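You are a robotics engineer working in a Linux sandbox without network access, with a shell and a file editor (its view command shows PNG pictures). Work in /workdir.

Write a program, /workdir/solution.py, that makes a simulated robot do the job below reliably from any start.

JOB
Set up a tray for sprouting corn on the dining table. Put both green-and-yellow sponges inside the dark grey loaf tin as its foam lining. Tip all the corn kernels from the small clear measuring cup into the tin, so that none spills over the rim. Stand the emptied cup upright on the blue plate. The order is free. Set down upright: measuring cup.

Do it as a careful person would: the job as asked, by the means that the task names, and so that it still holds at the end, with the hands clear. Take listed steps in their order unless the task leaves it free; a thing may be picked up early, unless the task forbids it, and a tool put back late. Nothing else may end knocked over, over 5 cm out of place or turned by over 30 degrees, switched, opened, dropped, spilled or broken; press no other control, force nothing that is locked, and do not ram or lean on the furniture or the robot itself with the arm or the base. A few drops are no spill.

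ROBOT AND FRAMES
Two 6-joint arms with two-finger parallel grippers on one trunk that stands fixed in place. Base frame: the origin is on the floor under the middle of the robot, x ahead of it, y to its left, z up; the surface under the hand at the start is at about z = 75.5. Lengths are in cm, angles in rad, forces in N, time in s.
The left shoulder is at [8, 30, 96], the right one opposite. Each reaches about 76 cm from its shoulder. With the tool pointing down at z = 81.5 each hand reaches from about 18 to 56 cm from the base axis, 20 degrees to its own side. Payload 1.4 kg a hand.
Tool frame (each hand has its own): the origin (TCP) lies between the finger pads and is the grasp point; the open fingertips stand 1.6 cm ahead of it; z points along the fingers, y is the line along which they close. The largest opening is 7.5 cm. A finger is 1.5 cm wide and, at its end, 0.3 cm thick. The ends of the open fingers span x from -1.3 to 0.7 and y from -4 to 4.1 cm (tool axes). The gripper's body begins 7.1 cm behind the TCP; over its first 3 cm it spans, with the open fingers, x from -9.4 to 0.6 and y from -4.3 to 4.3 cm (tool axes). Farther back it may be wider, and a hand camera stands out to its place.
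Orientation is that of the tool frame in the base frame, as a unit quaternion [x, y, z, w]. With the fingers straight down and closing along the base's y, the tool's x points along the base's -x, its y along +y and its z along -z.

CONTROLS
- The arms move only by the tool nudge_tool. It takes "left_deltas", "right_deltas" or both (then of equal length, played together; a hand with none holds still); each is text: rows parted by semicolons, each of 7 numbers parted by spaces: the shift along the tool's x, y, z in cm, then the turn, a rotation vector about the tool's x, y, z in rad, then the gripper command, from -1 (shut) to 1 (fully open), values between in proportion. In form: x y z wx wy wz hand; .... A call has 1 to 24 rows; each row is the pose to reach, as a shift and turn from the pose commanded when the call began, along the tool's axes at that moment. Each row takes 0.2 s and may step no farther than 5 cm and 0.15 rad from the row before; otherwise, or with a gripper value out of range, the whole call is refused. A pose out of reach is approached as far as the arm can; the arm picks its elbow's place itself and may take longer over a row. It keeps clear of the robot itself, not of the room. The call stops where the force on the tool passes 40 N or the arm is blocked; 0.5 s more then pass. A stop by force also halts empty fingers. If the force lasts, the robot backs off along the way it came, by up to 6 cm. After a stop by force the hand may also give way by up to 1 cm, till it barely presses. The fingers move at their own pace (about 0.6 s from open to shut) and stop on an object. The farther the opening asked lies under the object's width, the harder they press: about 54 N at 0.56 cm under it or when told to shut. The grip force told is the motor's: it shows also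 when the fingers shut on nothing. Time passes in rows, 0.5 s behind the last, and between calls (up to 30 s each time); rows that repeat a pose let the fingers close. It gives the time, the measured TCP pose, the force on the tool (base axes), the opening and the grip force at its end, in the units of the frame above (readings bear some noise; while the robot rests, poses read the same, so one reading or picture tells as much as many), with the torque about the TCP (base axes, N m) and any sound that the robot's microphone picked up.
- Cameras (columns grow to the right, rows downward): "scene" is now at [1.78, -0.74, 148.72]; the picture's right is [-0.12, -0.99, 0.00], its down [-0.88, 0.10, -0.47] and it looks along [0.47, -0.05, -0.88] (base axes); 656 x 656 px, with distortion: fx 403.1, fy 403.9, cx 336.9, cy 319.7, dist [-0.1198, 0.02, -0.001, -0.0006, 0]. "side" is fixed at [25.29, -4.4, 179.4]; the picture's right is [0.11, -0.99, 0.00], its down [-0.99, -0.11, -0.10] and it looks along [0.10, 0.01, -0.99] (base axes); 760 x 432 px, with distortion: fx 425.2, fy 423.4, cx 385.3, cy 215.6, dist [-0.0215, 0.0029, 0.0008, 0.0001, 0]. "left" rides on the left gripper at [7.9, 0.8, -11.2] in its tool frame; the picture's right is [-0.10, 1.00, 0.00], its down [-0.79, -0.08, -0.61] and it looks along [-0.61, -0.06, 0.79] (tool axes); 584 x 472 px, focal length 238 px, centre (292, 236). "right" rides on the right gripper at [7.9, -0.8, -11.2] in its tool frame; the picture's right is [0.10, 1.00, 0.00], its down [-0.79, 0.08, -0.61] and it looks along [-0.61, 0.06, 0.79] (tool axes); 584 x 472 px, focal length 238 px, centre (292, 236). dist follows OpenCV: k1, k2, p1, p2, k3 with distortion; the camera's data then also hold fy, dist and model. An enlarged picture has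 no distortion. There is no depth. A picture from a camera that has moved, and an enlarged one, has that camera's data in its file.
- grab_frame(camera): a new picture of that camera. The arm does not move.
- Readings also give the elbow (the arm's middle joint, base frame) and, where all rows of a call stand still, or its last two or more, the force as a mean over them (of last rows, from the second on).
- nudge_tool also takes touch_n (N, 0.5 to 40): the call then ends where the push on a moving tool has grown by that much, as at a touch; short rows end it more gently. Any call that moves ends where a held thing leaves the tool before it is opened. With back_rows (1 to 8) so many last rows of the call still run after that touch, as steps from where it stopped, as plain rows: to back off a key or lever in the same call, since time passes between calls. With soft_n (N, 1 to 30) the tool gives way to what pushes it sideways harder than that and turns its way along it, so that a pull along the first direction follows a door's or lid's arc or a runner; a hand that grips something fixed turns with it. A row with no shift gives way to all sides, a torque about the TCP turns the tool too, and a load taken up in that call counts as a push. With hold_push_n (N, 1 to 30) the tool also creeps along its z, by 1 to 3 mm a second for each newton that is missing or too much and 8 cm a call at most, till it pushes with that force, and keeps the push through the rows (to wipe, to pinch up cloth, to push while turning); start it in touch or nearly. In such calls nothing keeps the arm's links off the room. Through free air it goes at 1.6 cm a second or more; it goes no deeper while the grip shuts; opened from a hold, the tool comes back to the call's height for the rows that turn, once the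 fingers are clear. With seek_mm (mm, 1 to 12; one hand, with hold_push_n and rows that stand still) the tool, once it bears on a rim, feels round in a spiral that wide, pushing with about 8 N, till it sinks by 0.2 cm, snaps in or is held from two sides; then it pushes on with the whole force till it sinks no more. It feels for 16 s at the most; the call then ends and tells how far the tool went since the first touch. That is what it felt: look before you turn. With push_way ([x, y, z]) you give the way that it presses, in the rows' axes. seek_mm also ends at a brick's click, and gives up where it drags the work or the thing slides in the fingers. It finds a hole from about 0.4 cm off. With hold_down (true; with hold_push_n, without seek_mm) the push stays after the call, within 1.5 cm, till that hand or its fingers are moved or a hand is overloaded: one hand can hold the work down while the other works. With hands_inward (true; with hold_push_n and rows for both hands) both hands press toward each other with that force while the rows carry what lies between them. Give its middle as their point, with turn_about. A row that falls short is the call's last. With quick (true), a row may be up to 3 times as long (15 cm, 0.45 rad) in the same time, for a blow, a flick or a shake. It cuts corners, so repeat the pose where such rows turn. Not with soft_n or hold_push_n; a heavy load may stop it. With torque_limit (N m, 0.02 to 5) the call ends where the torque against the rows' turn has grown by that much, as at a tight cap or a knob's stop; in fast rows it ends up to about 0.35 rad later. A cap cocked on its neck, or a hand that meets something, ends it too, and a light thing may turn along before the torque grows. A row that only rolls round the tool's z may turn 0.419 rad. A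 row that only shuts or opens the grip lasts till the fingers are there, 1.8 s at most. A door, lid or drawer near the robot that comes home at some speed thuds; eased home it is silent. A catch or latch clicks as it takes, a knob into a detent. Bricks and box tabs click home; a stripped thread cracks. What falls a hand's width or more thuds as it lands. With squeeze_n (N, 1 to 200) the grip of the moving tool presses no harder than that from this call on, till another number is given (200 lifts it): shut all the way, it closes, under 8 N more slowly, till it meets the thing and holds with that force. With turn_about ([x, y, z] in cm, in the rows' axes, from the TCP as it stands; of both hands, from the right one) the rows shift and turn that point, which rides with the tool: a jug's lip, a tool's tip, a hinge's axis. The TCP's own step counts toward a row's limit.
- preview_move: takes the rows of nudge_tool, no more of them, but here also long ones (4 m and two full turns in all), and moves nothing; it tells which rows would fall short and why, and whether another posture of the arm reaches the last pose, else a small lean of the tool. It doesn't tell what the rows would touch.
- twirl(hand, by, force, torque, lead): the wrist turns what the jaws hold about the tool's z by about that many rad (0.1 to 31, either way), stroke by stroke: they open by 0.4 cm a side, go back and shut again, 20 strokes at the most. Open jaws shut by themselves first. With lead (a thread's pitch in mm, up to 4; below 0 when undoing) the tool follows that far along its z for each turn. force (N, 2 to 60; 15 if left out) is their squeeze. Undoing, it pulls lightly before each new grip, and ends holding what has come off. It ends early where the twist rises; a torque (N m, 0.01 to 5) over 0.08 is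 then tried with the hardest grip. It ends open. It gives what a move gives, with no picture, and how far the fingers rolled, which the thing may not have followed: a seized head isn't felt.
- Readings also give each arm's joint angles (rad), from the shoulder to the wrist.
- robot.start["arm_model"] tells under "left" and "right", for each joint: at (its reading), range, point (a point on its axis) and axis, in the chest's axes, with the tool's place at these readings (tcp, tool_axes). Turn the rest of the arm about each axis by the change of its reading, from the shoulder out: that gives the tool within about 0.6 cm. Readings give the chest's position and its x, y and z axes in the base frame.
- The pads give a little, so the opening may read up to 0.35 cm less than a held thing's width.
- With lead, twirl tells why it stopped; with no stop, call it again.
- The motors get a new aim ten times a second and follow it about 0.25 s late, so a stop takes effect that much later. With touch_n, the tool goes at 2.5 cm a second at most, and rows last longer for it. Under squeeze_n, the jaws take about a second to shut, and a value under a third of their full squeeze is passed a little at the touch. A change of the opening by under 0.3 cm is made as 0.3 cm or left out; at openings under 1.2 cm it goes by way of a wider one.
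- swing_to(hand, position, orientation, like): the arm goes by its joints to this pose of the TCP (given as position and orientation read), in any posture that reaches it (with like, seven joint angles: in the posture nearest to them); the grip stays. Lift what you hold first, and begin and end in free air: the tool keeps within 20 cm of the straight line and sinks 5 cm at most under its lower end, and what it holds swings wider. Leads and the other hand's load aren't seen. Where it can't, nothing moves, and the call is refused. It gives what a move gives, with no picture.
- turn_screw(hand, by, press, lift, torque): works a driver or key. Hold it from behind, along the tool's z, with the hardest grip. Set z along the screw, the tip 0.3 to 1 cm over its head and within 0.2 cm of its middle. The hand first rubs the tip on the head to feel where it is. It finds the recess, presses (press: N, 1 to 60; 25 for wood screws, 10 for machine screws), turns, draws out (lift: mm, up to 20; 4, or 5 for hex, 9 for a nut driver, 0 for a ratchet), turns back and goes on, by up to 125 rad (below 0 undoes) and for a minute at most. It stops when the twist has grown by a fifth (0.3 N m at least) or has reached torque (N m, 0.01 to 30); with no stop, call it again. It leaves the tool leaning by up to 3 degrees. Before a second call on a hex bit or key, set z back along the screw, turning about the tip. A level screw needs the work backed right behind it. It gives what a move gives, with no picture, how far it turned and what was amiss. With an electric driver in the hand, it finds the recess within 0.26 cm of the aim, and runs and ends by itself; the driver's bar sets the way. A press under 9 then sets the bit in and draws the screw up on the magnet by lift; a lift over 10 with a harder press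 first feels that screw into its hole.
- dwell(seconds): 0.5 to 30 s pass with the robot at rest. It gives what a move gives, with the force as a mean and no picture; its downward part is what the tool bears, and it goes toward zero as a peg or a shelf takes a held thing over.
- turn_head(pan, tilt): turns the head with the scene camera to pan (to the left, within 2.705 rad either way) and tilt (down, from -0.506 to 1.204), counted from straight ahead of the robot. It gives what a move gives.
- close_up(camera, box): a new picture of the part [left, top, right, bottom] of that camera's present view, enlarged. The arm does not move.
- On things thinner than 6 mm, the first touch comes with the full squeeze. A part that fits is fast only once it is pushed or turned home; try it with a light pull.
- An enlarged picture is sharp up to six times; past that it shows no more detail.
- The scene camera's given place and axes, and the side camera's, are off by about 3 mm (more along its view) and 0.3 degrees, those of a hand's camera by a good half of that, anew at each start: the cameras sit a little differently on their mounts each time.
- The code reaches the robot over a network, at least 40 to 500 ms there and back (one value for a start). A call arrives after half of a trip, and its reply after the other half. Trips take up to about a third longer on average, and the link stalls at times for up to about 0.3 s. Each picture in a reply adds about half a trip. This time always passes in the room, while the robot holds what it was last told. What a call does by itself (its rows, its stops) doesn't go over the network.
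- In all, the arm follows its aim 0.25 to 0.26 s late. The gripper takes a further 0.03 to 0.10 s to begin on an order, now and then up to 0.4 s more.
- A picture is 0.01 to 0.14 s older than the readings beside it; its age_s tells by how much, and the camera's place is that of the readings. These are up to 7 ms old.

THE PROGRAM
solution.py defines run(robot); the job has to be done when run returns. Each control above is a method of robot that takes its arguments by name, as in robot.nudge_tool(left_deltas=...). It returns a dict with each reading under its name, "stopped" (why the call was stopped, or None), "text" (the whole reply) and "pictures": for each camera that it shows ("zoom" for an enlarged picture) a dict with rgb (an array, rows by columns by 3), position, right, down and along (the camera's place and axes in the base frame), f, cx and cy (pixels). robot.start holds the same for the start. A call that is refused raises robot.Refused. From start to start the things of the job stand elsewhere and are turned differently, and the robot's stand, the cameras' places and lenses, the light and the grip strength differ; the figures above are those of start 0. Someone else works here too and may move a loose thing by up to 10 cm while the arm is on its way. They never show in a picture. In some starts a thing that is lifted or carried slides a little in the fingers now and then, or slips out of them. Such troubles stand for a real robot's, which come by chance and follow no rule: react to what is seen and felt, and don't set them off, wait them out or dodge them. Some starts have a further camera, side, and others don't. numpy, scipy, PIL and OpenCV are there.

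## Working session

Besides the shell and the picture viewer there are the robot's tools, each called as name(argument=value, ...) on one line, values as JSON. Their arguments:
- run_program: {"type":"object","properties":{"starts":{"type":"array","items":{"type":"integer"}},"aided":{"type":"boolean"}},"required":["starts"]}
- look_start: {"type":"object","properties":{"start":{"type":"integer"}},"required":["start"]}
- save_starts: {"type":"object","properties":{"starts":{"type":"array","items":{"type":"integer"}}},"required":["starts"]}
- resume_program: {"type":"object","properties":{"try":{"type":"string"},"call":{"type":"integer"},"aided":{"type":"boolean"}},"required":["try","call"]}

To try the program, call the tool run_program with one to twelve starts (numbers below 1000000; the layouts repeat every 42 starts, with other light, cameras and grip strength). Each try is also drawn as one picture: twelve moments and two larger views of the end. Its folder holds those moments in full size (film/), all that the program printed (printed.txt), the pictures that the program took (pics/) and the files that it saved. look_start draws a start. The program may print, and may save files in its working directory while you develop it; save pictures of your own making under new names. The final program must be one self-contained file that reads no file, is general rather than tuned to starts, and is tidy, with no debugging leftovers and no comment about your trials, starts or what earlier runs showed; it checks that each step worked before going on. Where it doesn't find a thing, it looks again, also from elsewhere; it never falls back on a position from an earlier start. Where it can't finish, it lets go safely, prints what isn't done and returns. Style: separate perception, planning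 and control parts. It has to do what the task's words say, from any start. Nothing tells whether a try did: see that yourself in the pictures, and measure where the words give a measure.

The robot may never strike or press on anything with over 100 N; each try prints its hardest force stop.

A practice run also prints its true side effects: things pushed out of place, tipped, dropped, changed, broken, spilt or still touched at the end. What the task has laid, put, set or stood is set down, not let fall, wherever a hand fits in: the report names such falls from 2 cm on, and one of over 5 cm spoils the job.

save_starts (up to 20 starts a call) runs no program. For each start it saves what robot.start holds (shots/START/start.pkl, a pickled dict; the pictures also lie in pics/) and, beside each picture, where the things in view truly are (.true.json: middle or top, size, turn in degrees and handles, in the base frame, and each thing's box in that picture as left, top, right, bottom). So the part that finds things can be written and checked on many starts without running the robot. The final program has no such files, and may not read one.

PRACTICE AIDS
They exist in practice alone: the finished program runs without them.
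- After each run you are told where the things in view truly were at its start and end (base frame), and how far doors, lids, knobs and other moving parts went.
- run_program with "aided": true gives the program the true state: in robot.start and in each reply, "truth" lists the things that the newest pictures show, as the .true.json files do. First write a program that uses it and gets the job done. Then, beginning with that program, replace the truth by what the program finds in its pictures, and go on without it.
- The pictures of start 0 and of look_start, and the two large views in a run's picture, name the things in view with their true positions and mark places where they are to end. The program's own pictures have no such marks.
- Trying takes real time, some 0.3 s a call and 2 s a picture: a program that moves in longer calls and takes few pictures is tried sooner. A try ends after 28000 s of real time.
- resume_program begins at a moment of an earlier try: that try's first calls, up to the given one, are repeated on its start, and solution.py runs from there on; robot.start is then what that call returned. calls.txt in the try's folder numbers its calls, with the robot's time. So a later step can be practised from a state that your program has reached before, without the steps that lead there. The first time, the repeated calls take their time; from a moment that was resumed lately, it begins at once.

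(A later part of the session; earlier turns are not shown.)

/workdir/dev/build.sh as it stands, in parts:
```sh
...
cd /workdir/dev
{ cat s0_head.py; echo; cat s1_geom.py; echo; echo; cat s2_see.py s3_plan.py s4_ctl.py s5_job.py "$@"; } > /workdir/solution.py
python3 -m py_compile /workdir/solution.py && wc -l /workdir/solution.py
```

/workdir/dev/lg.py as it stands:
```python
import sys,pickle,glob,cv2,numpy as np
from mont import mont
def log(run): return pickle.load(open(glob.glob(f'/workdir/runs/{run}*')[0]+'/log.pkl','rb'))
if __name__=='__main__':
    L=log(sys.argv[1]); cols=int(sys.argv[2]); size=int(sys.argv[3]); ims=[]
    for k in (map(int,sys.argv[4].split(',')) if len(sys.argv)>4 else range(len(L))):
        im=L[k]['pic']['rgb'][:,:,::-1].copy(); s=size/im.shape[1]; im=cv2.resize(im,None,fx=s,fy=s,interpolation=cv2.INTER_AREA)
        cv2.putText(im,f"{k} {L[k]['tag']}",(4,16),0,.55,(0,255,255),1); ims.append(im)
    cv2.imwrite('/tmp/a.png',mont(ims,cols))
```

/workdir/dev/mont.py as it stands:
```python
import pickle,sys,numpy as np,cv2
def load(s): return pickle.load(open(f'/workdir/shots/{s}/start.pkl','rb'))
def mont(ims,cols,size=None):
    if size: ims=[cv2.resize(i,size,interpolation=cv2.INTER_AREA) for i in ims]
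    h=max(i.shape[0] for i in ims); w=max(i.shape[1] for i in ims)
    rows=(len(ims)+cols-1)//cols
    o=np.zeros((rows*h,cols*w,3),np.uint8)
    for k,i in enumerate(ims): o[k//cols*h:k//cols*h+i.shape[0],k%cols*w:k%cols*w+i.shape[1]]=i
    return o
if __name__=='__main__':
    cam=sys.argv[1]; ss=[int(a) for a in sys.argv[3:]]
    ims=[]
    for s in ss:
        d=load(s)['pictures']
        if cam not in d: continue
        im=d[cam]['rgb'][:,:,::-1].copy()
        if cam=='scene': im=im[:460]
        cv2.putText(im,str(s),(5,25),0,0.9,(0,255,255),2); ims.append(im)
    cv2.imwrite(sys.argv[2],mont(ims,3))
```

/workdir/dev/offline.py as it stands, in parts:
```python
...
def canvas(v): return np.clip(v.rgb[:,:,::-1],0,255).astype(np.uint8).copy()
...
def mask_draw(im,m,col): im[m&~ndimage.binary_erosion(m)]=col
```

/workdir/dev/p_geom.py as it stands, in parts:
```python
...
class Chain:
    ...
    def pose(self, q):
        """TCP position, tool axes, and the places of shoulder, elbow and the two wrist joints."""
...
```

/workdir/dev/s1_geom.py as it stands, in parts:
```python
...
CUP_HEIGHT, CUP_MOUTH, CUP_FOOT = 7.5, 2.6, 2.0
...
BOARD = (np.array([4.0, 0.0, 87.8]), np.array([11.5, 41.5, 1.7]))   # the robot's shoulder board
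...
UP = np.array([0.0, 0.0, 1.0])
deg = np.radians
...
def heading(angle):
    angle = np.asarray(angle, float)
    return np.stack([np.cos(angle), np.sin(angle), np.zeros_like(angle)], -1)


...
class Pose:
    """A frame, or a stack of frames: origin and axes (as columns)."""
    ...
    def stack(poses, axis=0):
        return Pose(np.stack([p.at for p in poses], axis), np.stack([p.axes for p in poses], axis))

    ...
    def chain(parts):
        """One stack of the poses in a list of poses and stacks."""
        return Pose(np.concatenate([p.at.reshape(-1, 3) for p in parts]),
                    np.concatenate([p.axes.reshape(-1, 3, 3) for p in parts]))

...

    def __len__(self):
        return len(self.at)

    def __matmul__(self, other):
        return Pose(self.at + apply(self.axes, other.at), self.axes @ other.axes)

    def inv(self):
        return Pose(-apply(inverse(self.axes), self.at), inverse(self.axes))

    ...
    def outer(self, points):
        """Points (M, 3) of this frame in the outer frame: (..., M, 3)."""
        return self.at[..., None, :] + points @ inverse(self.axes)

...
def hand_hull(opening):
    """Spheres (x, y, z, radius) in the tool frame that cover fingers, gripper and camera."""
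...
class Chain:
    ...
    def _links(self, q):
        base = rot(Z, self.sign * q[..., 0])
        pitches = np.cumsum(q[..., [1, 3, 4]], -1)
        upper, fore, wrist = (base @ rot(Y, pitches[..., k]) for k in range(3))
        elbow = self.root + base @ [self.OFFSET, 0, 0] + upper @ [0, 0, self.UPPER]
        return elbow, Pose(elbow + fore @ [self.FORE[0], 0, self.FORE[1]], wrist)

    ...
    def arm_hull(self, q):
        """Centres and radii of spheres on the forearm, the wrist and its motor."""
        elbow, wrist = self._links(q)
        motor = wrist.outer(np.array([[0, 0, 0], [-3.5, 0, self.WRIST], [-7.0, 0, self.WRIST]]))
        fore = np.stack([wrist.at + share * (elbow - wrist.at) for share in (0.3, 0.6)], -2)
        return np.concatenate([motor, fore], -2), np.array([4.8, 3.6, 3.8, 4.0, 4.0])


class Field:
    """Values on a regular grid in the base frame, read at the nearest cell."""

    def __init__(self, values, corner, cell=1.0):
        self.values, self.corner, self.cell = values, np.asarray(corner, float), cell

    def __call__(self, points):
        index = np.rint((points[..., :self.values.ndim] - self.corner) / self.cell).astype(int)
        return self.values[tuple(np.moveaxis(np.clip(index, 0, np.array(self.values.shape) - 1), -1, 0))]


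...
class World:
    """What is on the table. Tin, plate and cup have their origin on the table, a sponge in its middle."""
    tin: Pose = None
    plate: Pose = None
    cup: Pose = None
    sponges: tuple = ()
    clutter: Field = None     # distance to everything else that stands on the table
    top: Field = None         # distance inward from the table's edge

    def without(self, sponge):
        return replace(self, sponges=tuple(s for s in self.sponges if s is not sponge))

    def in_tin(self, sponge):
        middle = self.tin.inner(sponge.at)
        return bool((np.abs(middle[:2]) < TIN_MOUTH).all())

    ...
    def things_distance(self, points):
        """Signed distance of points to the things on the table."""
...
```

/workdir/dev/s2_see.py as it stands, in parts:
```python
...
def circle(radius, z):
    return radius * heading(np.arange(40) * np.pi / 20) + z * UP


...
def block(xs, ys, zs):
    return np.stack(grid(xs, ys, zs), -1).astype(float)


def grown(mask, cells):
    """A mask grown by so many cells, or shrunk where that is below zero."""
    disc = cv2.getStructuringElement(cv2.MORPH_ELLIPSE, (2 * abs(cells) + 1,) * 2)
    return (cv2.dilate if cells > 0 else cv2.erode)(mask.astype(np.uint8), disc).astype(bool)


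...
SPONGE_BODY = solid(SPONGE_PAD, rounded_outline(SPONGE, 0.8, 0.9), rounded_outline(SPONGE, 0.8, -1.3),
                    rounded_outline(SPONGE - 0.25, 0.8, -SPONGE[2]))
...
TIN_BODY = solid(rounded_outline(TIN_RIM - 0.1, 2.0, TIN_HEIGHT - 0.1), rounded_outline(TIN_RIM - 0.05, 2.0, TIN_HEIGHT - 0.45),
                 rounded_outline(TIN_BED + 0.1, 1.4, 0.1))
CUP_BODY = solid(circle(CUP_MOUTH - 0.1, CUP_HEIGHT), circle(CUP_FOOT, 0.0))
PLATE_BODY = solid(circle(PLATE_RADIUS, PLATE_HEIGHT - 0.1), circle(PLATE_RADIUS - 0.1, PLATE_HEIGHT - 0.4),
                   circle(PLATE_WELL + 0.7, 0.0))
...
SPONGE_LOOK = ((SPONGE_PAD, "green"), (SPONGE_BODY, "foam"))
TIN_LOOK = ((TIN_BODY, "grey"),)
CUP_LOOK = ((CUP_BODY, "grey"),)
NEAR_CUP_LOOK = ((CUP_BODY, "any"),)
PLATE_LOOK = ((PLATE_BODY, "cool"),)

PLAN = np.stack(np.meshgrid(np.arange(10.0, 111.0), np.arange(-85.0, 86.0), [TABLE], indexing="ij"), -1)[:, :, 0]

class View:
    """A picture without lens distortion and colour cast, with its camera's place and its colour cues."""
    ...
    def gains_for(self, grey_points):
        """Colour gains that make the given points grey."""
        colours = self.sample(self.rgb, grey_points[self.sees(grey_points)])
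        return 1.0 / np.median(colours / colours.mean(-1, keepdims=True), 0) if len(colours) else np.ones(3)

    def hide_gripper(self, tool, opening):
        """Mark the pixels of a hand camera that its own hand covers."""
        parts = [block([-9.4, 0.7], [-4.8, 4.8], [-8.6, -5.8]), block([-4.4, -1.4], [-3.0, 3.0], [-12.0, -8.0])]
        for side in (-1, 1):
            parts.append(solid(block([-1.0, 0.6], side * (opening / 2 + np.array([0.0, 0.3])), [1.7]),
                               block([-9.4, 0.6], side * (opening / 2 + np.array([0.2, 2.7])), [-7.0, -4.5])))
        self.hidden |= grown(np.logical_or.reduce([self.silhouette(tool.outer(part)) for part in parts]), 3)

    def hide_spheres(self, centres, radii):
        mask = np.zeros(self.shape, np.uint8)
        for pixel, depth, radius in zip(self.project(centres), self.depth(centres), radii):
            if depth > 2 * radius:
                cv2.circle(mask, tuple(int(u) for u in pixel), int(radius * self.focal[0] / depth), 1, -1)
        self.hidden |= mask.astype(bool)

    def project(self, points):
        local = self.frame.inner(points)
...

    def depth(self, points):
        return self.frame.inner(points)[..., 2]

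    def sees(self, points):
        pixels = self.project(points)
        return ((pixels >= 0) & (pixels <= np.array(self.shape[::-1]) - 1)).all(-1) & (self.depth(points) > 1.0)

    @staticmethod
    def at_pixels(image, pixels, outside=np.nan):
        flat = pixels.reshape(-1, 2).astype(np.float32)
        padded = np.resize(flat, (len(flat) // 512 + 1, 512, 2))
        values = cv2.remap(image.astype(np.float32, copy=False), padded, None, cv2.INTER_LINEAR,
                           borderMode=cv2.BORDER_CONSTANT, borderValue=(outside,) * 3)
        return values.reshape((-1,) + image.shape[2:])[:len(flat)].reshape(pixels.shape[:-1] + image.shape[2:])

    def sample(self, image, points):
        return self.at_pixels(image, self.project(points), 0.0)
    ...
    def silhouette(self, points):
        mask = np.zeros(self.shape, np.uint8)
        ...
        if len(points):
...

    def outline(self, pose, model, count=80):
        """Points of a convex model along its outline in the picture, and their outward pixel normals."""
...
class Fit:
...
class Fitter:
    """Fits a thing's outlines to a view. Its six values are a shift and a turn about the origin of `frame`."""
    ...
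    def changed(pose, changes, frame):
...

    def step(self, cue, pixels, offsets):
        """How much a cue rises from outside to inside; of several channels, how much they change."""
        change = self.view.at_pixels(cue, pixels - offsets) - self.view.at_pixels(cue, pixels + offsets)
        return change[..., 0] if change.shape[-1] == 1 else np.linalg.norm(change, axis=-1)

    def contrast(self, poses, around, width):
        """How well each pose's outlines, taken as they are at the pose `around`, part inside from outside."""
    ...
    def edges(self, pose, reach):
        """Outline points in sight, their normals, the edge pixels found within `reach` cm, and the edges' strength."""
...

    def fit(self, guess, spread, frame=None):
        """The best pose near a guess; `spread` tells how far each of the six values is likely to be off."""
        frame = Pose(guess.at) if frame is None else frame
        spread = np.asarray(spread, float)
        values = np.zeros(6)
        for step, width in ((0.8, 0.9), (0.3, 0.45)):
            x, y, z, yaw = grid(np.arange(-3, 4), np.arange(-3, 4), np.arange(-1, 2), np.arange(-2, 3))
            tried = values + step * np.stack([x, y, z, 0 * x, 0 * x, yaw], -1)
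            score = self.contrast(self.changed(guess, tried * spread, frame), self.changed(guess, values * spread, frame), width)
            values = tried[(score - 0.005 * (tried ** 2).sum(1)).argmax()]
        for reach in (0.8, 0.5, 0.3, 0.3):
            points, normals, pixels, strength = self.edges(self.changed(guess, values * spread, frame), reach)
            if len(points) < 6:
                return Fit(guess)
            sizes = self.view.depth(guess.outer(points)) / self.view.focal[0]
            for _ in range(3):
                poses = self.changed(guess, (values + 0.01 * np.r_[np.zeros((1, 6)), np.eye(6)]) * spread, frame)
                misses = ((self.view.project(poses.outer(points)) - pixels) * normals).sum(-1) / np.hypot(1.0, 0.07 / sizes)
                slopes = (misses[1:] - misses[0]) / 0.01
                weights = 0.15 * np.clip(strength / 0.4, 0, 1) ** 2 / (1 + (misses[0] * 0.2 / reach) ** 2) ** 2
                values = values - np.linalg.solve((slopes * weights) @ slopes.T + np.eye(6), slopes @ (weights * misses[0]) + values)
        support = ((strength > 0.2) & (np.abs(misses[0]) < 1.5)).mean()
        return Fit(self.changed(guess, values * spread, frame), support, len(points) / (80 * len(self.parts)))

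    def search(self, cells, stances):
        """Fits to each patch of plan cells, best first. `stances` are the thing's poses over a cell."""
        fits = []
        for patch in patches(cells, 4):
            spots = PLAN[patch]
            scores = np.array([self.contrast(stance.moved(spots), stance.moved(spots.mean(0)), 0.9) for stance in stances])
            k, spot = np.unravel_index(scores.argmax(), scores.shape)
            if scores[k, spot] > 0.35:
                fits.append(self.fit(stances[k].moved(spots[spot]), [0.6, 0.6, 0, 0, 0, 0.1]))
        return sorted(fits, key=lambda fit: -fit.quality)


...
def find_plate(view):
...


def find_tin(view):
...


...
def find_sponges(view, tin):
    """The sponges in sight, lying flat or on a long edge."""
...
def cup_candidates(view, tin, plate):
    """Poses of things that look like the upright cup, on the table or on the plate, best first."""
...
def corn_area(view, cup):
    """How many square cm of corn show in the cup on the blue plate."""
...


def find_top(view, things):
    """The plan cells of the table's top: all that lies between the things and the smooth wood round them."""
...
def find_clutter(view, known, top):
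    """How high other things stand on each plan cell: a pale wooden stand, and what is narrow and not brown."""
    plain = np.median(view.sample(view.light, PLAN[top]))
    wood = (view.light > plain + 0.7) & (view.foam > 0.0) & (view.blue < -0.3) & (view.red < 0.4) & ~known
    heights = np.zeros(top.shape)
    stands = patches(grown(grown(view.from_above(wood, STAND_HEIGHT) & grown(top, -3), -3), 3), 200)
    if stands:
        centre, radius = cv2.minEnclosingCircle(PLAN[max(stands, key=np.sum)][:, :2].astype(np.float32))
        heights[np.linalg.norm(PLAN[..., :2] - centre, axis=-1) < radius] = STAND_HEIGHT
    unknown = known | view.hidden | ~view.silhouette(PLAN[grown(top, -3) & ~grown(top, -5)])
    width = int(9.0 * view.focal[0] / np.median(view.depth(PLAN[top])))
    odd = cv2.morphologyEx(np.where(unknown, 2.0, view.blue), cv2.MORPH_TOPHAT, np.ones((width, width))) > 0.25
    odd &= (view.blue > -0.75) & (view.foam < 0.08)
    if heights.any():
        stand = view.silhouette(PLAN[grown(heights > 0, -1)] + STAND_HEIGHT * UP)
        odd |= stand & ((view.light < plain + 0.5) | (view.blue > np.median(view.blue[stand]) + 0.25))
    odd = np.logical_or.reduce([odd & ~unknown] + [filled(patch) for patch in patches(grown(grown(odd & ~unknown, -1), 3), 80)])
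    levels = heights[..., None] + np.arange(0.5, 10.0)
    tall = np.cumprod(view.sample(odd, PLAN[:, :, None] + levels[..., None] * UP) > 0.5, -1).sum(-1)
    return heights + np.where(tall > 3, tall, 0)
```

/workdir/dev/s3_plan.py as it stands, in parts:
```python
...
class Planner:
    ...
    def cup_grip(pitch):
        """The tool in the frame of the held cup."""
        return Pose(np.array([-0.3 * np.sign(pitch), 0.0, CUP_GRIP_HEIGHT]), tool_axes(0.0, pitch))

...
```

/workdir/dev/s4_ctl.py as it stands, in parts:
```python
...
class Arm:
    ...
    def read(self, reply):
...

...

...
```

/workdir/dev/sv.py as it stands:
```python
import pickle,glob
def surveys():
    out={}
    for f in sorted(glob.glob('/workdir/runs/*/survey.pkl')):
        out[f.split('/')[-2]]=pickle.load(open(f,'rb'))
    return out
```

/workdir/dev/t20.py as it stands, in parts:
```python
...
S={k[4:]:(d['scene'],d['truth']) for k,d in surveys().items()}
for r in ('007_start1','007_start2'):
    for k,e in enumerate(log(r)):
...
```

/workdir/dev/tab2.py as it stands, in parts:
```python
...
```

```bash
cd /workdir/dev; python3 - <<'E'
s=open('s2_see.py').read()
s=s.replace('''    unknown = known | view.hidden | ~view.silhouette(PLAN[grown(top, -3) & ~grown(top, -5)])
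''','''    cloth = grown(grown((view.red > 0.6) & (view.light > plain + 0.6), -1), 6)
    unknown = known | cloth | view.hidden | ~view.silhouette(PLAN[grown(top, -3) & ~grown(top, -5)])
''')
s=s.replace("    return heights + np.where(tall > 3, tall, 0)\n","    return np.minimum(heights + np.where(tall > 3, tall, 0), 10.0)\n")
s=s.replace('''    def search(self, cells, stances):
        """Fits to each patch of plan cells, best first. `stances` are the thing's poses over a cell."""
''','''    def search(self, cells, stances, spread=(0.6, 0.6, 0, 0, 0, 0.1)):
        """Fits to each patch of plan cells, best first. `stances` are the thing's poses over a cell."""
''').replace("fits.append(self.fit(stances[k].moved(spots[spot]), [0.6, 0.6, 0, 0, 0, 0.1]))","fits.append(self.fit(stances[k].moved(spots[spot]), spread))")
s+='''

def map_table(view, world):
    """The world with its fields of the table's top and of the clutter on it."""
    bodies = [(world.tin, TIN_BODY), (world.plate, PLATE_BODY), (world.cup, CUP_BODY)] + [(s, SPONGE_BODY) for s in world.sponges]
    known = grown(np.logical_or.reduce([view.silhouette(pose.outer(body)) for pose, body in bodies if pose is not None]), 3)
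    top = find_top(view, world.things_distance(PLAN + UP) < 1.0)
    solids = find_clutter(view, known, top)[..., None] > np.arange(20.0)
    solids[0, 0, 0] = True
    return replace(world, top=Field(ndimage.distance_transform_edt(top), PLAN[0, 0, :2]),
                   clutter=Field(ndimage.distance_transform_edt(~solids) - 0.3, PLAN[0, 0]))


@dataclass
class Sighting:
    """A thing as a hand camera shows it. The hand is not quite where it is read, so the thing seems shifted and tilted."""
    known: Pose
    seen: Pose
    tool: Pose

    @property
    def tilt(self):
        return Rotation.from_rotvec(np.cross(UP, self.seen.axes @ self.known.axes.T @ UP)).as_matrix()

    @property
    def upright(self):
        """The thing's pose without the seeming tilt."""
        return Pose(self.tool.at + (self.seen.at - self.tool.at) @ self.tilt, self.tilt.T @ self.seen.axes)

    @property
    def moved(self):
        turn = Rotation.from_matrix(self.upright.axes @ self.known.axes.T).magnitude()
        return np.linalg.norm((self.upright.at - self.known.at)[:2]) > 4.0 or turn > deg(18)

    def corrected(self, tools):
        """The readings at which the hand truly has the poses that were planned for the known thing."""
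        goals = self.upright @ self.known.inv() @ tools
        return Pose(goals.at, self.tilt @ goals.axes)


class Eyes:
    """Takes the pictures: surveys with the head camera, and looks from close by with the hand cameras."""
    HAND_ERROR = np.array([1.4, 1.4, 0.8, 0.05, 0.05, 0.1])
    ROUND = np.array([1, 1, 1, 1, 1, 0])
    SLIP = np.array([0.7, 0.0, 0.5, 0.0, 0.1, 0.0])

    def __init__(self, robot, arms):
        self.robot, self.arms = robot, arms
        self.head = robot.start["head pan, tilt"]
        greys = {"scene": block(np.arange(4, 14), np.arange(-18, 19, 2), [BOARD[0][2] + BOARD[1][2]])}
        greys.update({arm.side: arm.tool.outer(block([0.5], np.arange(-2, 2.1, 0.25), np.arange(-8.4, -6.7, 0.2))) for arm in arms})
        self.gains = {camera: View(self.grab(camera)).gains_for(points) for camera, points in greys.items()}

    def grab(self, camera):
        return self.robot.grab_frame(camera=camera)["pictures"][camera]

    def head_view(self, picture=None):
        view = View(picture or self.grab("scene"), self.gains["scene"])
        view.hidden |= view.silhouette(block(*np.stack([BOARD[0] - BOARD[1], BOARD[0] + BOARD[1]], -1)))
        for arm in self.arms:
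            view.hide_spheres(*arm.chain.body(arm.q, arm.opening))
        return view

    def close_view(self, view, point, size=210):
        corner = np.clip(view.project(point) - size / 2, 0, np.array(view.shape[::-1]) - size).astype(int)
        reply = self.robot.close_up(camera="scene", box=[*corner.tolist(), *(corner + size).tolist()])
        return self.head_view(reply["pictures"]["zoom"])

    def hand_view(self, arm):
        view = View(self.grab(arm.side), self.gains[arm.side])
        view.hide_gripper(arm.tool, arm.opening)
        return view

    # ---- from afar ----

    def add_missing(self, world, view):
        """The world with the things that it lacks and a head view shows."""
        tin, plate, cup, corn = world.tin or find_tin(view), world.plate or find_plate(view), world.cup, world.corn
        for candidate in cup_candidates(view, tin, plate)[:3] if cup is None else ():
            close = self.close_view(view, candidate.at + CUP_HEIGHT / 2 * UP)
            fit = Fitter(close, CUP_LOOK).fit(candidate, [0.3, 0.3, 0, 0, 0, 0])
            if fit.quality > 0.72:
                cup, corn = fit.pose, corn_area(close, fit.pose) > 0.1
                break
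        sponges = max(world.sponges, find_sponges(view, tin), key=len)
        return replace(world, tin=tin, plate=plate, cup=cup, corn=corn, sponges=sponges)

    def survey(self):
        """All things on the table. Where some are not found, the head looks from other angles too."""
        view = self.head_view()
        world = self.add_missing(World(), view)
        pan, tilt = self.head
        if world.missing():
            for turn, nod in ((0.4, -0.3), (-0.4, -0.3)):
                if world.missing():
                    self.robot.turn_head(pan=pan + turn, tilt=tilt + nod)
                    world = self.add_missing(world, self.head_view())
            self.robot.turn_head(pan=pan, tilt=tilt)
        return map_table(view, world) if world.tin is not None else world

    def sponges_round(self, arm, tin):
        """The sponges in a hand camera's sight, placed by their position relative to the tin."""
        view = self.hand_view(arm)
        fit = Fitter(view, TIN_LOOK).fit(tin, self.HAND_ERROR, Pose(arm.tool.at))
        if fit.support < 0.5:
            return ()
        view.frame = tin @ fit.pose.inv() @ view.frame
        return find_sponges(view, tin)

    # ---- from close by ----

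    def sight(self, arm, look, known, last=None, view=None, spread=HAND_ERROR, hidden=False):
        """A sighting of a thing near where it is known or was last seen to be, or None."""
        guess = known if last is None else last.upright
        fitter = Fitter(view or self.hand_view(arm), look, hidden)
        fit = fitter.fit(guess, spread * (1.0 if last is None else np.array([0.5, 0.5, 0.7, 1, 1, 0.6])), Pose(arm.tool.at))
        return Sighting(known, fit.pose, arm.tool) if fit.support > 0.5 and fit.in_sight > 0.2 else None

    def sponge(self, arm, known, last=None):
        return self.sight(arm, SPONGE_LOOK, known, last)

    def cup(self, arm, known, last=None):
        return self.sight(arm, NEAR_CUP_LOOK, known, last, spread=self.HAND_ERROR * self.ROUND)

    def past_load(self, arm, look, known, load, last=None):
        """A sighting of the tin or the plate past the points of a held thing; it may have been moved."""
        view = self.hand_view(arm)
        hidden = grown(view.silhouette(arm.tool.outer(load)), 8)
        spread = self.HAND_ERROR * (self.ROUND if look is PLATE_LOOK else 1)
        return self.sight(arm, look, known, last, view, spread, hidden)

    def held_sponge(self, arm, held):
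        """The pose in the hand of a held sponge, or None. Only the strip between the fingers keeps its shape."""
        view = self.hand_view(arm)
        strip = view.silhouette((arm.tool @ held).outer(block([-7, 8], [-1.3, 1.3], [-4, 3])))
        fit = Fitter(view, SPONGE_LOOK, ~strip).fit(arm.tool @ held, self.SLIP, arm.tool)
        return arm.tool.inv() @ fit.pose if fit.support > 0.3 else None

    def held_cup(self, arm, held):
        """The pose in the hand of the held cup, or None."""
        fit = Fitter(self.hand_view(arm), NEAR_CUP_LOOK).fit(arm.tool @ held, self.SLIP, arm.tool)
        return arm.tool.inv() @ fit.pose if fit.support > 0.5 else None
'''
open('s2_see.py','w').write(s)
s=open('s1_geom.py').read()
s=s.replace('''    sponges: tuple = ()
''','''    sponges: tuple = ()
    corn: bool = True         # whether corn shows in the cup
''')
s=s.replace('''    def without(self, sponge):''','''    def missing(self):
        named = {"the tin": self.tin, "the plate": self.plate, "the cup": self.cup}
        return [name for name, pose in named.items() if pose is None] + ["a sponge"] * (2 - len(self.sponges))

    def without(self, sponge):''')
s=s.replace('''    def __len__(self):
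        return len(self.at)
''','''    def __len__(self):
        return len(self.at)

    def __bool__(self):
        return True
''')
s=s.replace('''

class Field:''','''
    def body(self, q, opening):
        """Centres and radii of spheres that cover the whole arm, as a camera sees it."""
        elbow, wrist = self._links(q)
        links = np.concatenate([np.linspace(self.root, elbow, 8), np.linspace(elbow, wrist.at, 8), self.arm_hull(q)[0]])
        hand = hand_hull(opening)
        return np.r_[links, self.tool(q).outer(hand[:, :3])], np.r_[np.full(len(links), 5.0), hand[:, 3] + 1.2]


class Field:''')
open('s1_geom.py','w').write(s)
E
cat > t21.py <<'E'
from offline import *
from lg import log
import sys
def P(x): return None if x is None else Pose(*x)
HS=Eyes.HAND_ERROR
ims=[]
for run in ('007_start1','007_start2'):
  for k,e in enumerate(log(run)):
    if e['cam']=='scene': continue
    tool=P(e['tool']); v=View(e['pic']); v.hide_gripper(tool,e['opening']); im=canvas(v)
    held=e['opening']<5.5 and e['opening']>2
    out=[]
    def show(f,look,g,frame,col=(0,255,255)):
        d=frame.inv()@f.pose@g.inv()@frame
        out.append(f"s{f.support:.2f} v{f.in_sight:.2f} d{d.at.round(1)} r{np.degrees(Rotation.from_matrix(d.axes).as_rotvec()).round()}")
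        for m,_ in look:
            pts,_=v.outline(f.pose,m,100)
            for u in v.project(f.pose.outer(pts)): cv2.circle(im,(int(u[0]*16),int(u[1]*16)),10,col,-1,cv2.LINE_AA,4)
    if e['tag']=='cup':
        g=P(e['cup'])
        for look,col in ((CUP_LOOK,(255,0,255)),(NEAR_CUP_LOOK,(0,255,255))): show(Fitter(v,look).fit(g,HS*Eyes.ROUND,Pose(tool.at)),look,g,Pose(tool.at),col)
    elif e['tag']=='held cup':
        g=P(e['cup'])
        for look,col in ((CUP_LOOK,(255,0,255)),(NEAR_CUP_LOOK,(0,255,255))): show(Fitter(v,look).fit(g,Eyes.SLIP,tool),look,g,tool,col)
    elif 'sponge' in e['tag'] and held:
        g=P(e['sponge']); strip=v.silhouette(g.outer(block([-7, 8], [-1.3, 1.3], [-4, 3]))); mask_draw(im,strip,(255,0,255))
        show(Fitter(v,SPONGE_LOOK,~strip).fit(g,Eyes.SLIP,tool),SPONGE_LOOK,g,tool)
    else: continue
    print(run[-1:],k,e['tag'],'|'.join(out))
    cv2.putText(im,f"{run[-1:]} {k}",(150,46),0,.55,(0,255,255),1); ims.append(im[20:330,140:440])
cv2.imwrite('/tmp/a.png',mont(ims,7,(270,279)))
E
python3 t21.py
```

```text
1 3 sponge s0.87 v0.19 d[ 0.3 -0.   0.2] r[ 0. -1.  0.]
1 4 tin+sponge s0.90 v0.19 d[0.4 0.  0.2] r[-0. -1. -0.]
1 19 cup s0.30 v0.57 d[-3.2 -2.4  0. ] r[-1.  2.  0.]|s0.86 v1.00 d[ 0.1  0.3 -0.6] r[-0.  0. -0.]
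1 20 cup s0.36 v0.41 d[-2.9 -3.  -0. ] r[-1.  1.  0.]|s0.88 v1.00 d[ 0.1  0.4 -0.5] r[-0.  0. -0.]
1 21 cup s0.35 v0.29 d[-2.8 -3.1 -0. ] r[ 1. -0. -0.]|s0.25 v1.00 d[4.2 4.  0.2] r[-0. -1.  0.]
1 22 held cup s0.58 v0.65 d[ 0.4  0.  -0. ] r[ 0. -0. -0.]|s0.46 v0.74 d[0.9 0.  0.4] r[ 0. -1. -0.]
1 24 held cup s0.78 v0.64 d[0.4 0.  0. ] r[-0. -0.  0.]|s0.77 v0.65 d[0.3 0.  0.3] r[-0. -3.  0.]
1 25 held cup s0.87 v0.65 d[0.4 0.  0.1] r[ 0. -0.  0.]|s0.83 v0.65 d[ 0.3 -0.   0.2] r[ 0. -1.  0.]
1 26 held cup s0.40 v0.25 d[-1.9  0.  -0.6] r[-0.  5. -0.]|s0.58 v0.80 d[0.3 0.  0.1] r[-0. -4. -0.]
1 27 held cup s0.56 v0.65 d[0.4 0.  0.1] r[ 0. -0.  0.]|s0.74 v0.66 d[ 0.4 -0.   0.1] r[ 0. -0. -0.]
1 28 held cup s0.07 v0.75 d[ 0.9 -0.   0.3] r[-0. -2.  0.]|s0.26 v0.53 d[-0.2 -0.   0. ] r[-0.  0.  0.]
1 29 held cup s0.46 v0.68 d[ 0.6 -0.   0. ] r[ 0. -1. -0.]|s0.54 v0.84 d[0.5 0.  0.1] r[ 0. -4. -0.]
1 30 held cup s0.14 v0.70 d[1.6 0.  0. ] r[ 0. -5. -0.]|s0.35 v0.78 d[ 1.6  0.  -0.2] r[-0.  2.  0.]
1 31 held cup s0.62 v0.69 d[ 0.7 -0.  -0. ] r[ 0. -2.  0.]|s0.75 v0.70 d[0.8 0.  0.1] r[-0. -1. -0.]
2 3 sponge s0.88 v0.20 d[0.5 0.  0.1] r[-0. -3. -0.]
2 4 tin+sponge s0.44 v0.20 d[-0.1  0.  -0.1] r[-0.  6.  0.]
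2 9 sponge s0.84 v0.20 d[ 0.5  0.  -0. ] r[-0. -2. -0.]
2 10 tin+sponge s0.88 v0.20 d[ 0.4 -0.   0. ] r[ 0. -2.  0.]
2 12 cup s0.98 v0.57 d[-0.5 -1.1  0.1] r[-2. -1. -0.]|s0.98 v0.57 d[-0.5 -1.1  0.1] r[-1. -1. -0.]
2 13 cup s0.84 v0.93 d[-0.6 -0.8  0.2] r[-2. -2. -0.]|s0.88 v0.93 d[-0.6 -0.7  0.1] r[-2. -2.  0.]
2 14 cup s0.97 v1.00 d[-0.4 -0.5 -0.3] r[-1. -2.  0.]|s1.00 v1.00 d[-0.4 -0.5 -0.3] r[-1. -2.  0.]
2 15 held cup s0.49 v0.64 d[ 0.5 -0.  -0.2] r[-0.  3. -0.]|s0.57 v0.64 d[ 0.5 -0.  -0.2] r[0. 3. 0.]
2 17 held cup s0.22 v0.62 d[ 0.4  0.  -0.2] r[0. 2. 0.]|s0.36 v0.62 d[ 0.4  0.  -0.2] r[-0.  3.  0.]
2 18 held cup s0.09 v0.69 d[1.4 0.  0. ] r[0. 2. 0.]|s0.40 v0.62 d[ 0.3  0.  -0.2] r[0. 3. 0.]
2 19 held cup s0.35 v0.61 d[ 0.2  0.  -0.2] r[0. 2. 0.]|s0.42 v0.62 d[ 0.3  0.  -0.3] r[ 0.  2. -0.]
2 20 held cup s0.34 v0.62 d[ 0.4 -0.  -0.2] r[-0.  3.  0.]|s0.34 v0.62 d[ 0.4 -0.  -0.2] r[-0.  3. -0.]
2 21 held cup s0.34 v0.62 d[ 0.3  0.  -0.3] r[0. 3. 0.]|s0.42 v0.62 d[ 0.4  0.  -0.2] r[0. 3. 0.]
2 22 held cup s0.34 v0.62 d[ 0.5 -0.  -0.3] r[-0.  3.  0.]|s0.39 v0.64 d[ 0.5  0.  -0.2] r[0. 3. 0.]
2 23 held cup s0.43 v0.64 d[ 0.5  0.  -0.2] r[ 0.  3. -0.]|s0.43 v0.64 d[ 0.5  0.  -0.2] r[-0.  3. -0.]
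2 24 held cup s0.28 v0.59 d[ 0.5 -0.  -0.7] r[0. 4. 0.]|s0.40 v0.60 d[ 0.5 -0.  -0.8] r[-0.  5. -0.]
```

View /tmp/a.png

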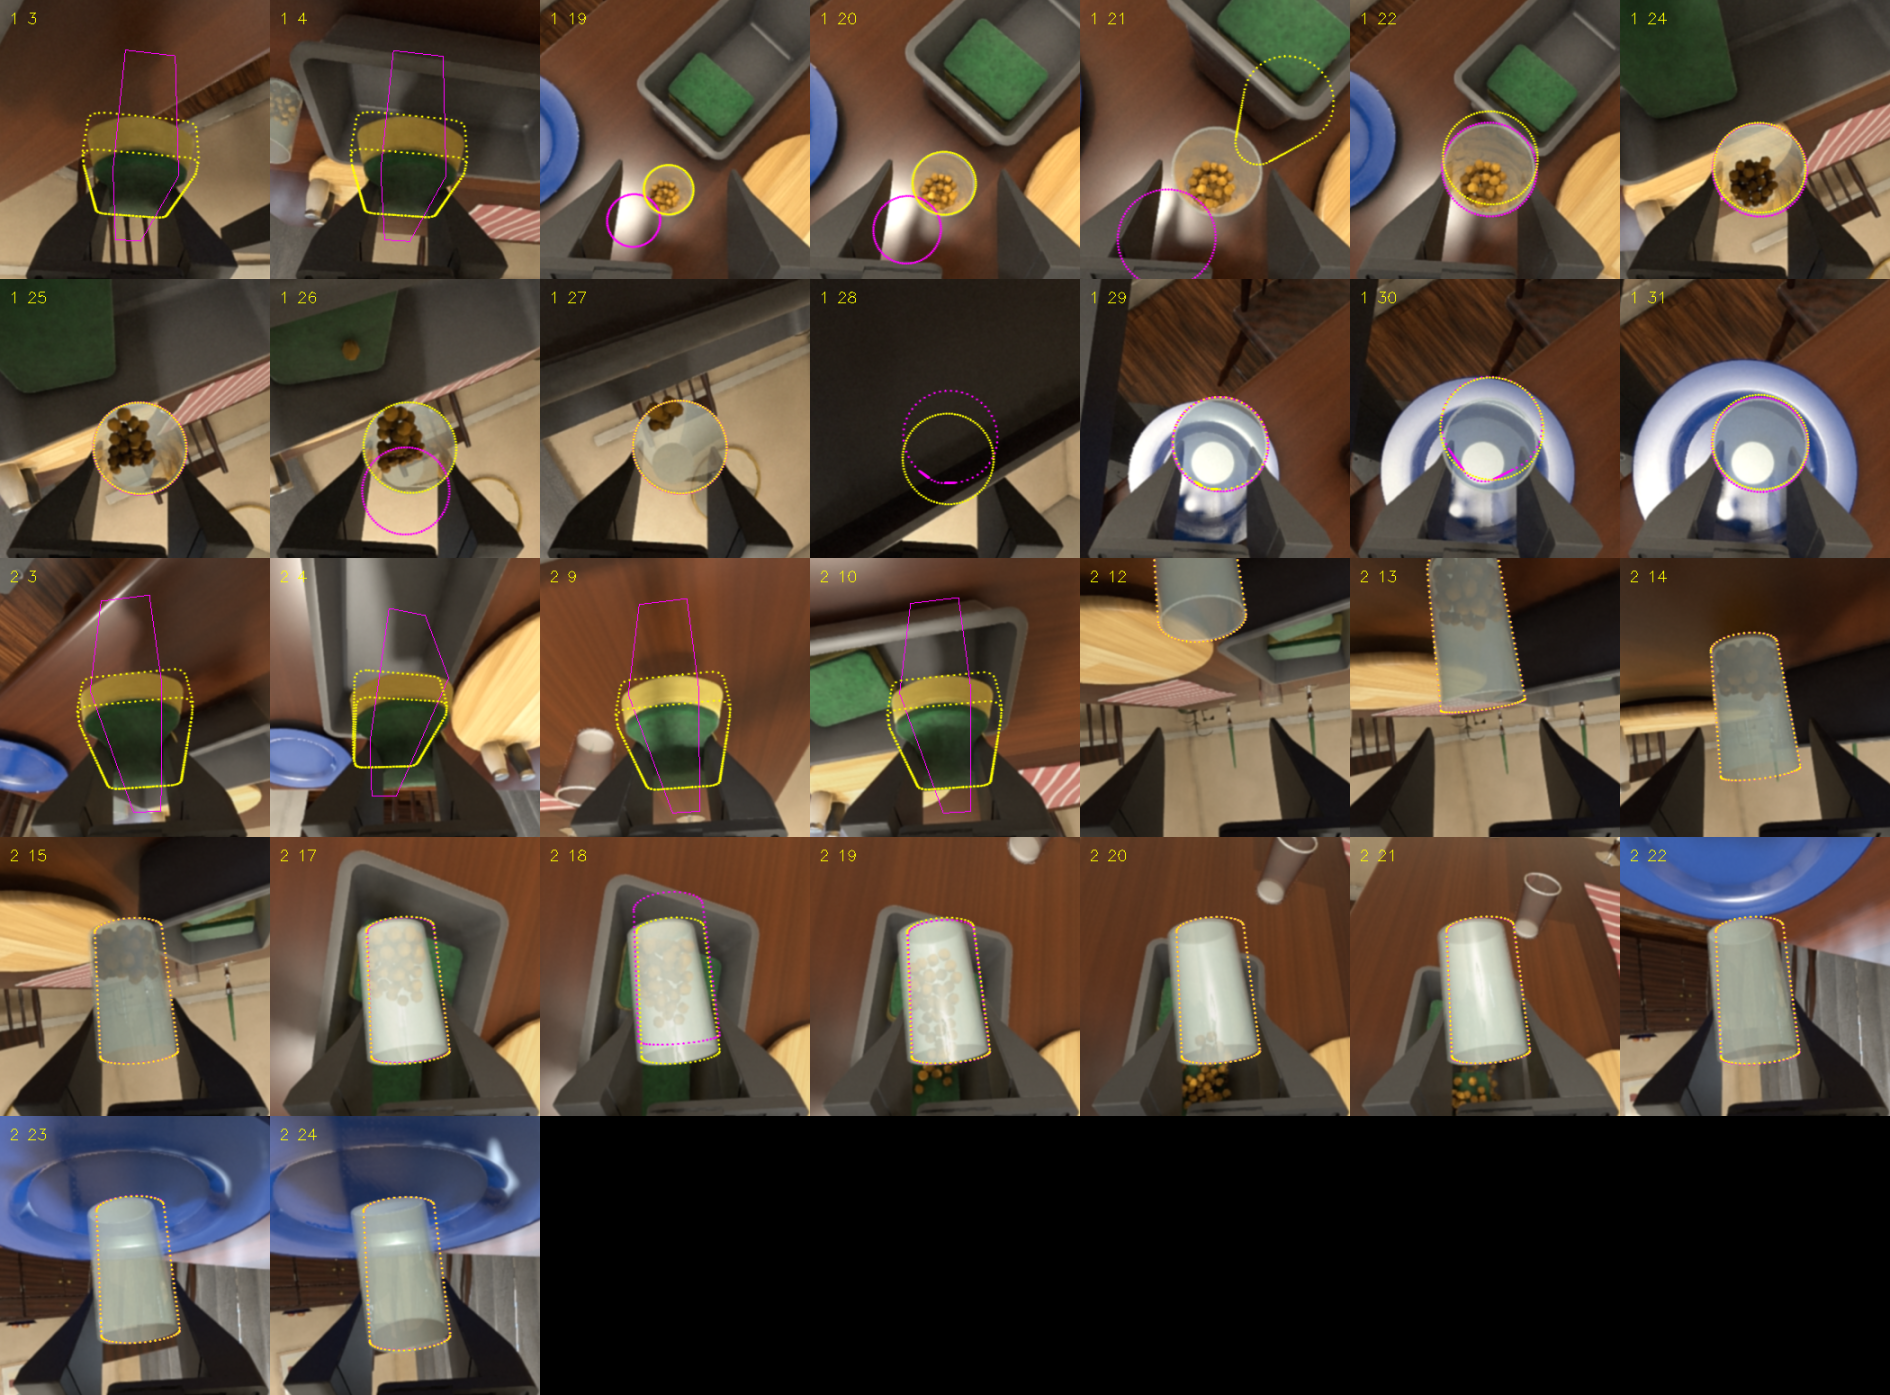

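```bash
cd /workdir/dev; python3 - <<'E'
s=open('s2_see.py').read()
i=s.index('    def fit(self, guess, spread'); j=s.index('    def search(self, cells')
s=s[:i]+'''    def refine(self, place, values):
        """From the given values on, draw the outlines onto the edges near them. `place` turns values into poses."""
        for reach in (0.7, 0.45, 0.3, 0.3):
            points, normals, pixels, strength = self.edges(place(values), reach)
            if len(points) < 6:
                return Fit(place(values)), values
            noise = np.hypot(1.0, 0.07 * self.view.focal[0] / self.view.depth(place(values).outer(points)))
            for _ in range(3):
                poses = place(values + 0.01 * np.r_[np.zeros((1, 6)), np.eye(6)])
                misses = ((self.view.project(poses.outer(points)) - pixels) * normals).sum(-1) / noise
                slopes = (misses[1:] - misses[0]) / 0.01
                weights = 0.15 * np.clip(strength / 0.4, 0, 1) ** 2 / (1 + (misses[0] * 0.2 / reach) ** 2) ** 2
                values = values - np.linalg.solve((slopes * weights) @ slopes.T + np.eye(6), slopes @ (weights * misses[0]) + values)
        support = ((strength > 0.2) & (np.abs(misses[0]) < 1.5)).mean()
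        return Fit(place(values), support, len(points) / (80 * len(self.parts))), values

    def fit(self, guess, spread, frame=None, starts=1):
        """The best pose near a guess; `spread` tells how far each of the six values is likely to be off."""
        frame = Pose(guess.at) if frame is None else frame

        def place(values):
            change = values * spread
            return frame @ Pose(change[..., :3], Rotation.from_rotvec(change[..., 3:]).as_matrix()) @ frame.inv() @ guess

        def scores(tried, around, width):
            return self.contrast(place(tried), place(around), width) - 0.008 * (tried ** 2).sum(1)

        scatter = SCATTER * (np.asarray(spread) > 0)
        coarse, fits = scores(scatter, np.zeros(6), 0.7), []
        for _ in range(starts):
            values = scatter[coarse.argmax()]
            coarse[np.linalg.norm(place(scatter).at - place(values).at, axis=1) < 1.0] = -np.inf
            nearby = values + 0.3 * scatter[:500]
            fits.append(self.refine(place, nearby[scores(nearby, values, 0.3).argmax()]))
        fits.append(self.refine(place, np.zeros(6)))
        return max(fits, key=lambda item: item[0].support * item[0].in_sight ** 0.25 - 0.01 * item[1] @ item[1])[0]

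'''+s[j:]
i=s.index('    @staticmethod\n    def changed('); j=s.index('    def step(self')
s=s[:i]+s[j:]
s=s.replace('''        return change[..., 0] if change.shape[-1] == 1 else np.linalg.norm(change, axis=-1)''','''        return change[..., 0] if change.shape[-1] == 1 else np.tanh(1.3 * np.linalg.norm(change, axis=-1))''')
s=s.replace('''PLAN = np.stack(''','''SCATTER = np.random.default_rng(0).normal(size=(2000, 6)) * [1.3, 1.3, 0.8, 0.5, 0.5, 1.0]
PLAN = np.stack(''')
s=s.replace('''    SLIP = np.array([0.7, 0.0, 0.5, 0.0, 0.1, 0.0])''','''    SPONGE_SLIP = np.array([0.7, 0.0, 0.5, 0.0, 0.1, 0.0])
    CUP_SLIP = np.array([0.6, 0.15, 0.6, 0.03, 0.1, 0.03])''')
s=s.replace("~strip).fit(arm.tool @ held, self.SLIP, arm.tool)","~strip).fit(arm.tool @ held, self.SPONGE_SLIP, arm.tool, 2)").replace("NEAR_CUP_LOOK).fit(arm.tool @ held, self.SLIP, arm.tool)","NEAR_CUP_LOOK).fit(arm.tool @ held, self.CUP_SLIP, arm.tool, 3)")
s=s.replace("1, 1, 0.6])), Pose(arm.tool.at))","1, 1, 0.6])), Pose(arm.tool.at), 5)")
open('s2_see.py','w').write(s)
s=open('t21.py').read()
s=s.replace("((CUP_LOOK,(255,0,255)),(NEAR_CUP_LOOK,(0,255,255)))","((NEAR_CUP_LOOK,(0,255,255)),)").replace("fit(g,HS*Eyes.ROUND,Pose(tool.at)),look,g,Pose(tool.at),col)","fit(g,HS*Eyes.ROUND,Pose(tool.at),5),look,g,Pose(tool.at),col); out.append(' '.join('%.1f'%np.linalg.norm(Fitter(v,look).fit(g.moved(d),HS*Eyes.ROUND,Pose(tool.at),5).pose.at-g.at) for d in 2.2*heading(np.arange(8)*np.pi/4)))")
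s=s.replace("look).fit(g,Eyes.SLIP,tool)","look).fit(g,Eyes.CUP_SLIP,tool,3)").replace("~strip).fit(g,Eyes.SLIP,tool)","~strip).fit(g,Eyes.SPONGE_SLIP,tool,2)")
open('t21.py','w').write(s)
E
time python3 t21.py; python3 t20.py | cut -c1-60 | tail -8
```

```text
1 3 sponge s0.84 v0.19 d[ 0.3 -0.   0.2] r[-0. -1.  0.]
1 4 tin+sponge s0.90 v0.19 d[0.4 0.  0.2] r[-0. -1. -0.]
1 19 cup s0.93 v1.00 d[ 0.   0.2 -0.5] r[-0.  0.  0.]|0.7 0.6 0.6 0.6 0.5 0.5 0.6 0.5
1 20 cup s0.99 v1.00 d[ 0.1  0.3 -0.4] r[-0.  0.  0.]|0.5 0.5 0.5 0.5 0.6 0.6 0.6 0.6
1 21 cup s0.93 v0.93 d[ 0.1  0.4 -0.5] r[-0.  1.  0.]|0.6 0.6 0.6 0.6 0.6 0.6 0.6 0.6
1 22 held cup s0.87 v0.85 d[0.3 0.1 0.9] r[ 0. -4.  0.]
1 24 held cup s0.96 v0.84 d[ 0.3 -0.   0.2] r[-0. -4. -0.]
1 25 held cup s0.91 v0.82 d[0.1 0.  1.2] r[ 0. -5.  0.]
1 26 held cup s0.93 v0.84 d[0.2 0.  0.7] r[ 0. -3.  0.]
1 27 held cup s0.90 v0.65 d[ 0.4 -0.   0.1] r[-0. -0. -0.]
1 28 held cup s0.39 v0.55 d[-0.2  0.   0. ] r[ 0. -0.  0.]
1 29 held cup s0.91 v0.85 d[0.4 0.1 0.6] r[ 0. -2.  0.]
1 30 held cup s0.83 v0.82 d[0.1 0.  0.4] r[-0. -4. -0.]
1 31 held cup s0.89 v0.71 d[0.6 0.1 0.4] r[ 0. -1.  0.]
2 3 sponge s0.91 v0.20 d[0.5 0.  0. ] r[ 0. -3.  0.]
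2 4 tin+sponge s0.44 v0.20 d[-0.1  0.  -0.1] r[-0.  6. -0.]
2 9 sponge s0.88 v0.20 d[ 0.5 -0.  -0. ] r[-0. -2.  0.]
2 10 tin+sponge s0.88 v0.20 d[ 0.4 -0.   0. ] r[ 0. -2.  0.]
2 12 cup s1.00 v0.57 d[-0.4 -1.   0.1] r[-1. -1.  0.]|1.4 1.4 1.4 1.4 1.4 1.4 1.4 1.4
2 13 cup s0.91 v0.93 d[-0.6 -0.7  0.1] r[-2. -2.  0.]|1.2 1.2 1.2 1.1 1.1 1.1 1.2 1.1
2 14 cup s1.00 v1.00 d[-0.4 -0.6 -0.3] r[-1. -2. -0.]|0.7 0.7 0.7 0.7 0.8 0.7 0.7 0.7
2 15 held cup s0.98 v0.65 d[ 0.5 -0.2 -0.3] r[ 1.  1. -1.]
2 17 held cup s1.00 v0.62 d[ 0.4 -0.3 -0.4] r[ 1.  2. -2.]
2 18 held cup s1.00 v0.64 d[ 0.4 -0.3 -0.4] r[ 1.  2. -2.]
2 19 held cup s0.96 v0.64 d[ 0.4 -0.3 -0.4] r[ 1.  3. -2.]
2 20 held cup s1.00 v0.64 d[ 0.4 -0.3 -0.4] r[ 1.  2. -2.]
2 21 held cup s0.98 v0.62 d[ 0.4 -0.3 -0.4] r[ 1.  2. -2.]
2 22 held cup s0.94 v0.64 d[ 0.5 -0.3 -0.3] r[ 1.  2. -2.]
2 23 held cup s0.94 v0.64 d[ 0.5 -0.3 -0.3] r[ 1.  2. -2.]
2 24 held cup s0.88 v0.60 d[ 0.6 -0.3 -0.9] r[ 1.  7. -2.]
start9 0.8s 0.4 0.7 0.6 0.5 0.2 | 0.95 0.59 0.00 0.51 0.00 0
start1.5 0.7s 0.8 0.3 0.4 0.1 0.2 | | shakers [10.0, 10.0]
start1.7 0.7s 0.8 0.3 0.3 0.2 0.2 | | shakers [10.0, 10.0]
start1.10 0.7s 0.8 0.3 0.3 0.2 0.2 | | shakers [10.0, 10.0]
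start1.32 0.7s 0.8 0.3 0.6 0.3 0.2 | | shakers [10.0, 10.0]
start2.5 0.7s 1.0 0.9 1.4 1.0 1.0 | | shakers [10.0, 10.0]
start2.11 0.7s 1.0 1.0 0.9 1.0 1.0 | | shakers [10.0, 10.0]
start2.25 0.7s 1.1 1.0 0.8 0.8 1.0 | | shakers [10.0, 10.0]
real	0m5.029s
user	0m5.061s
sys	0m0.133s
```

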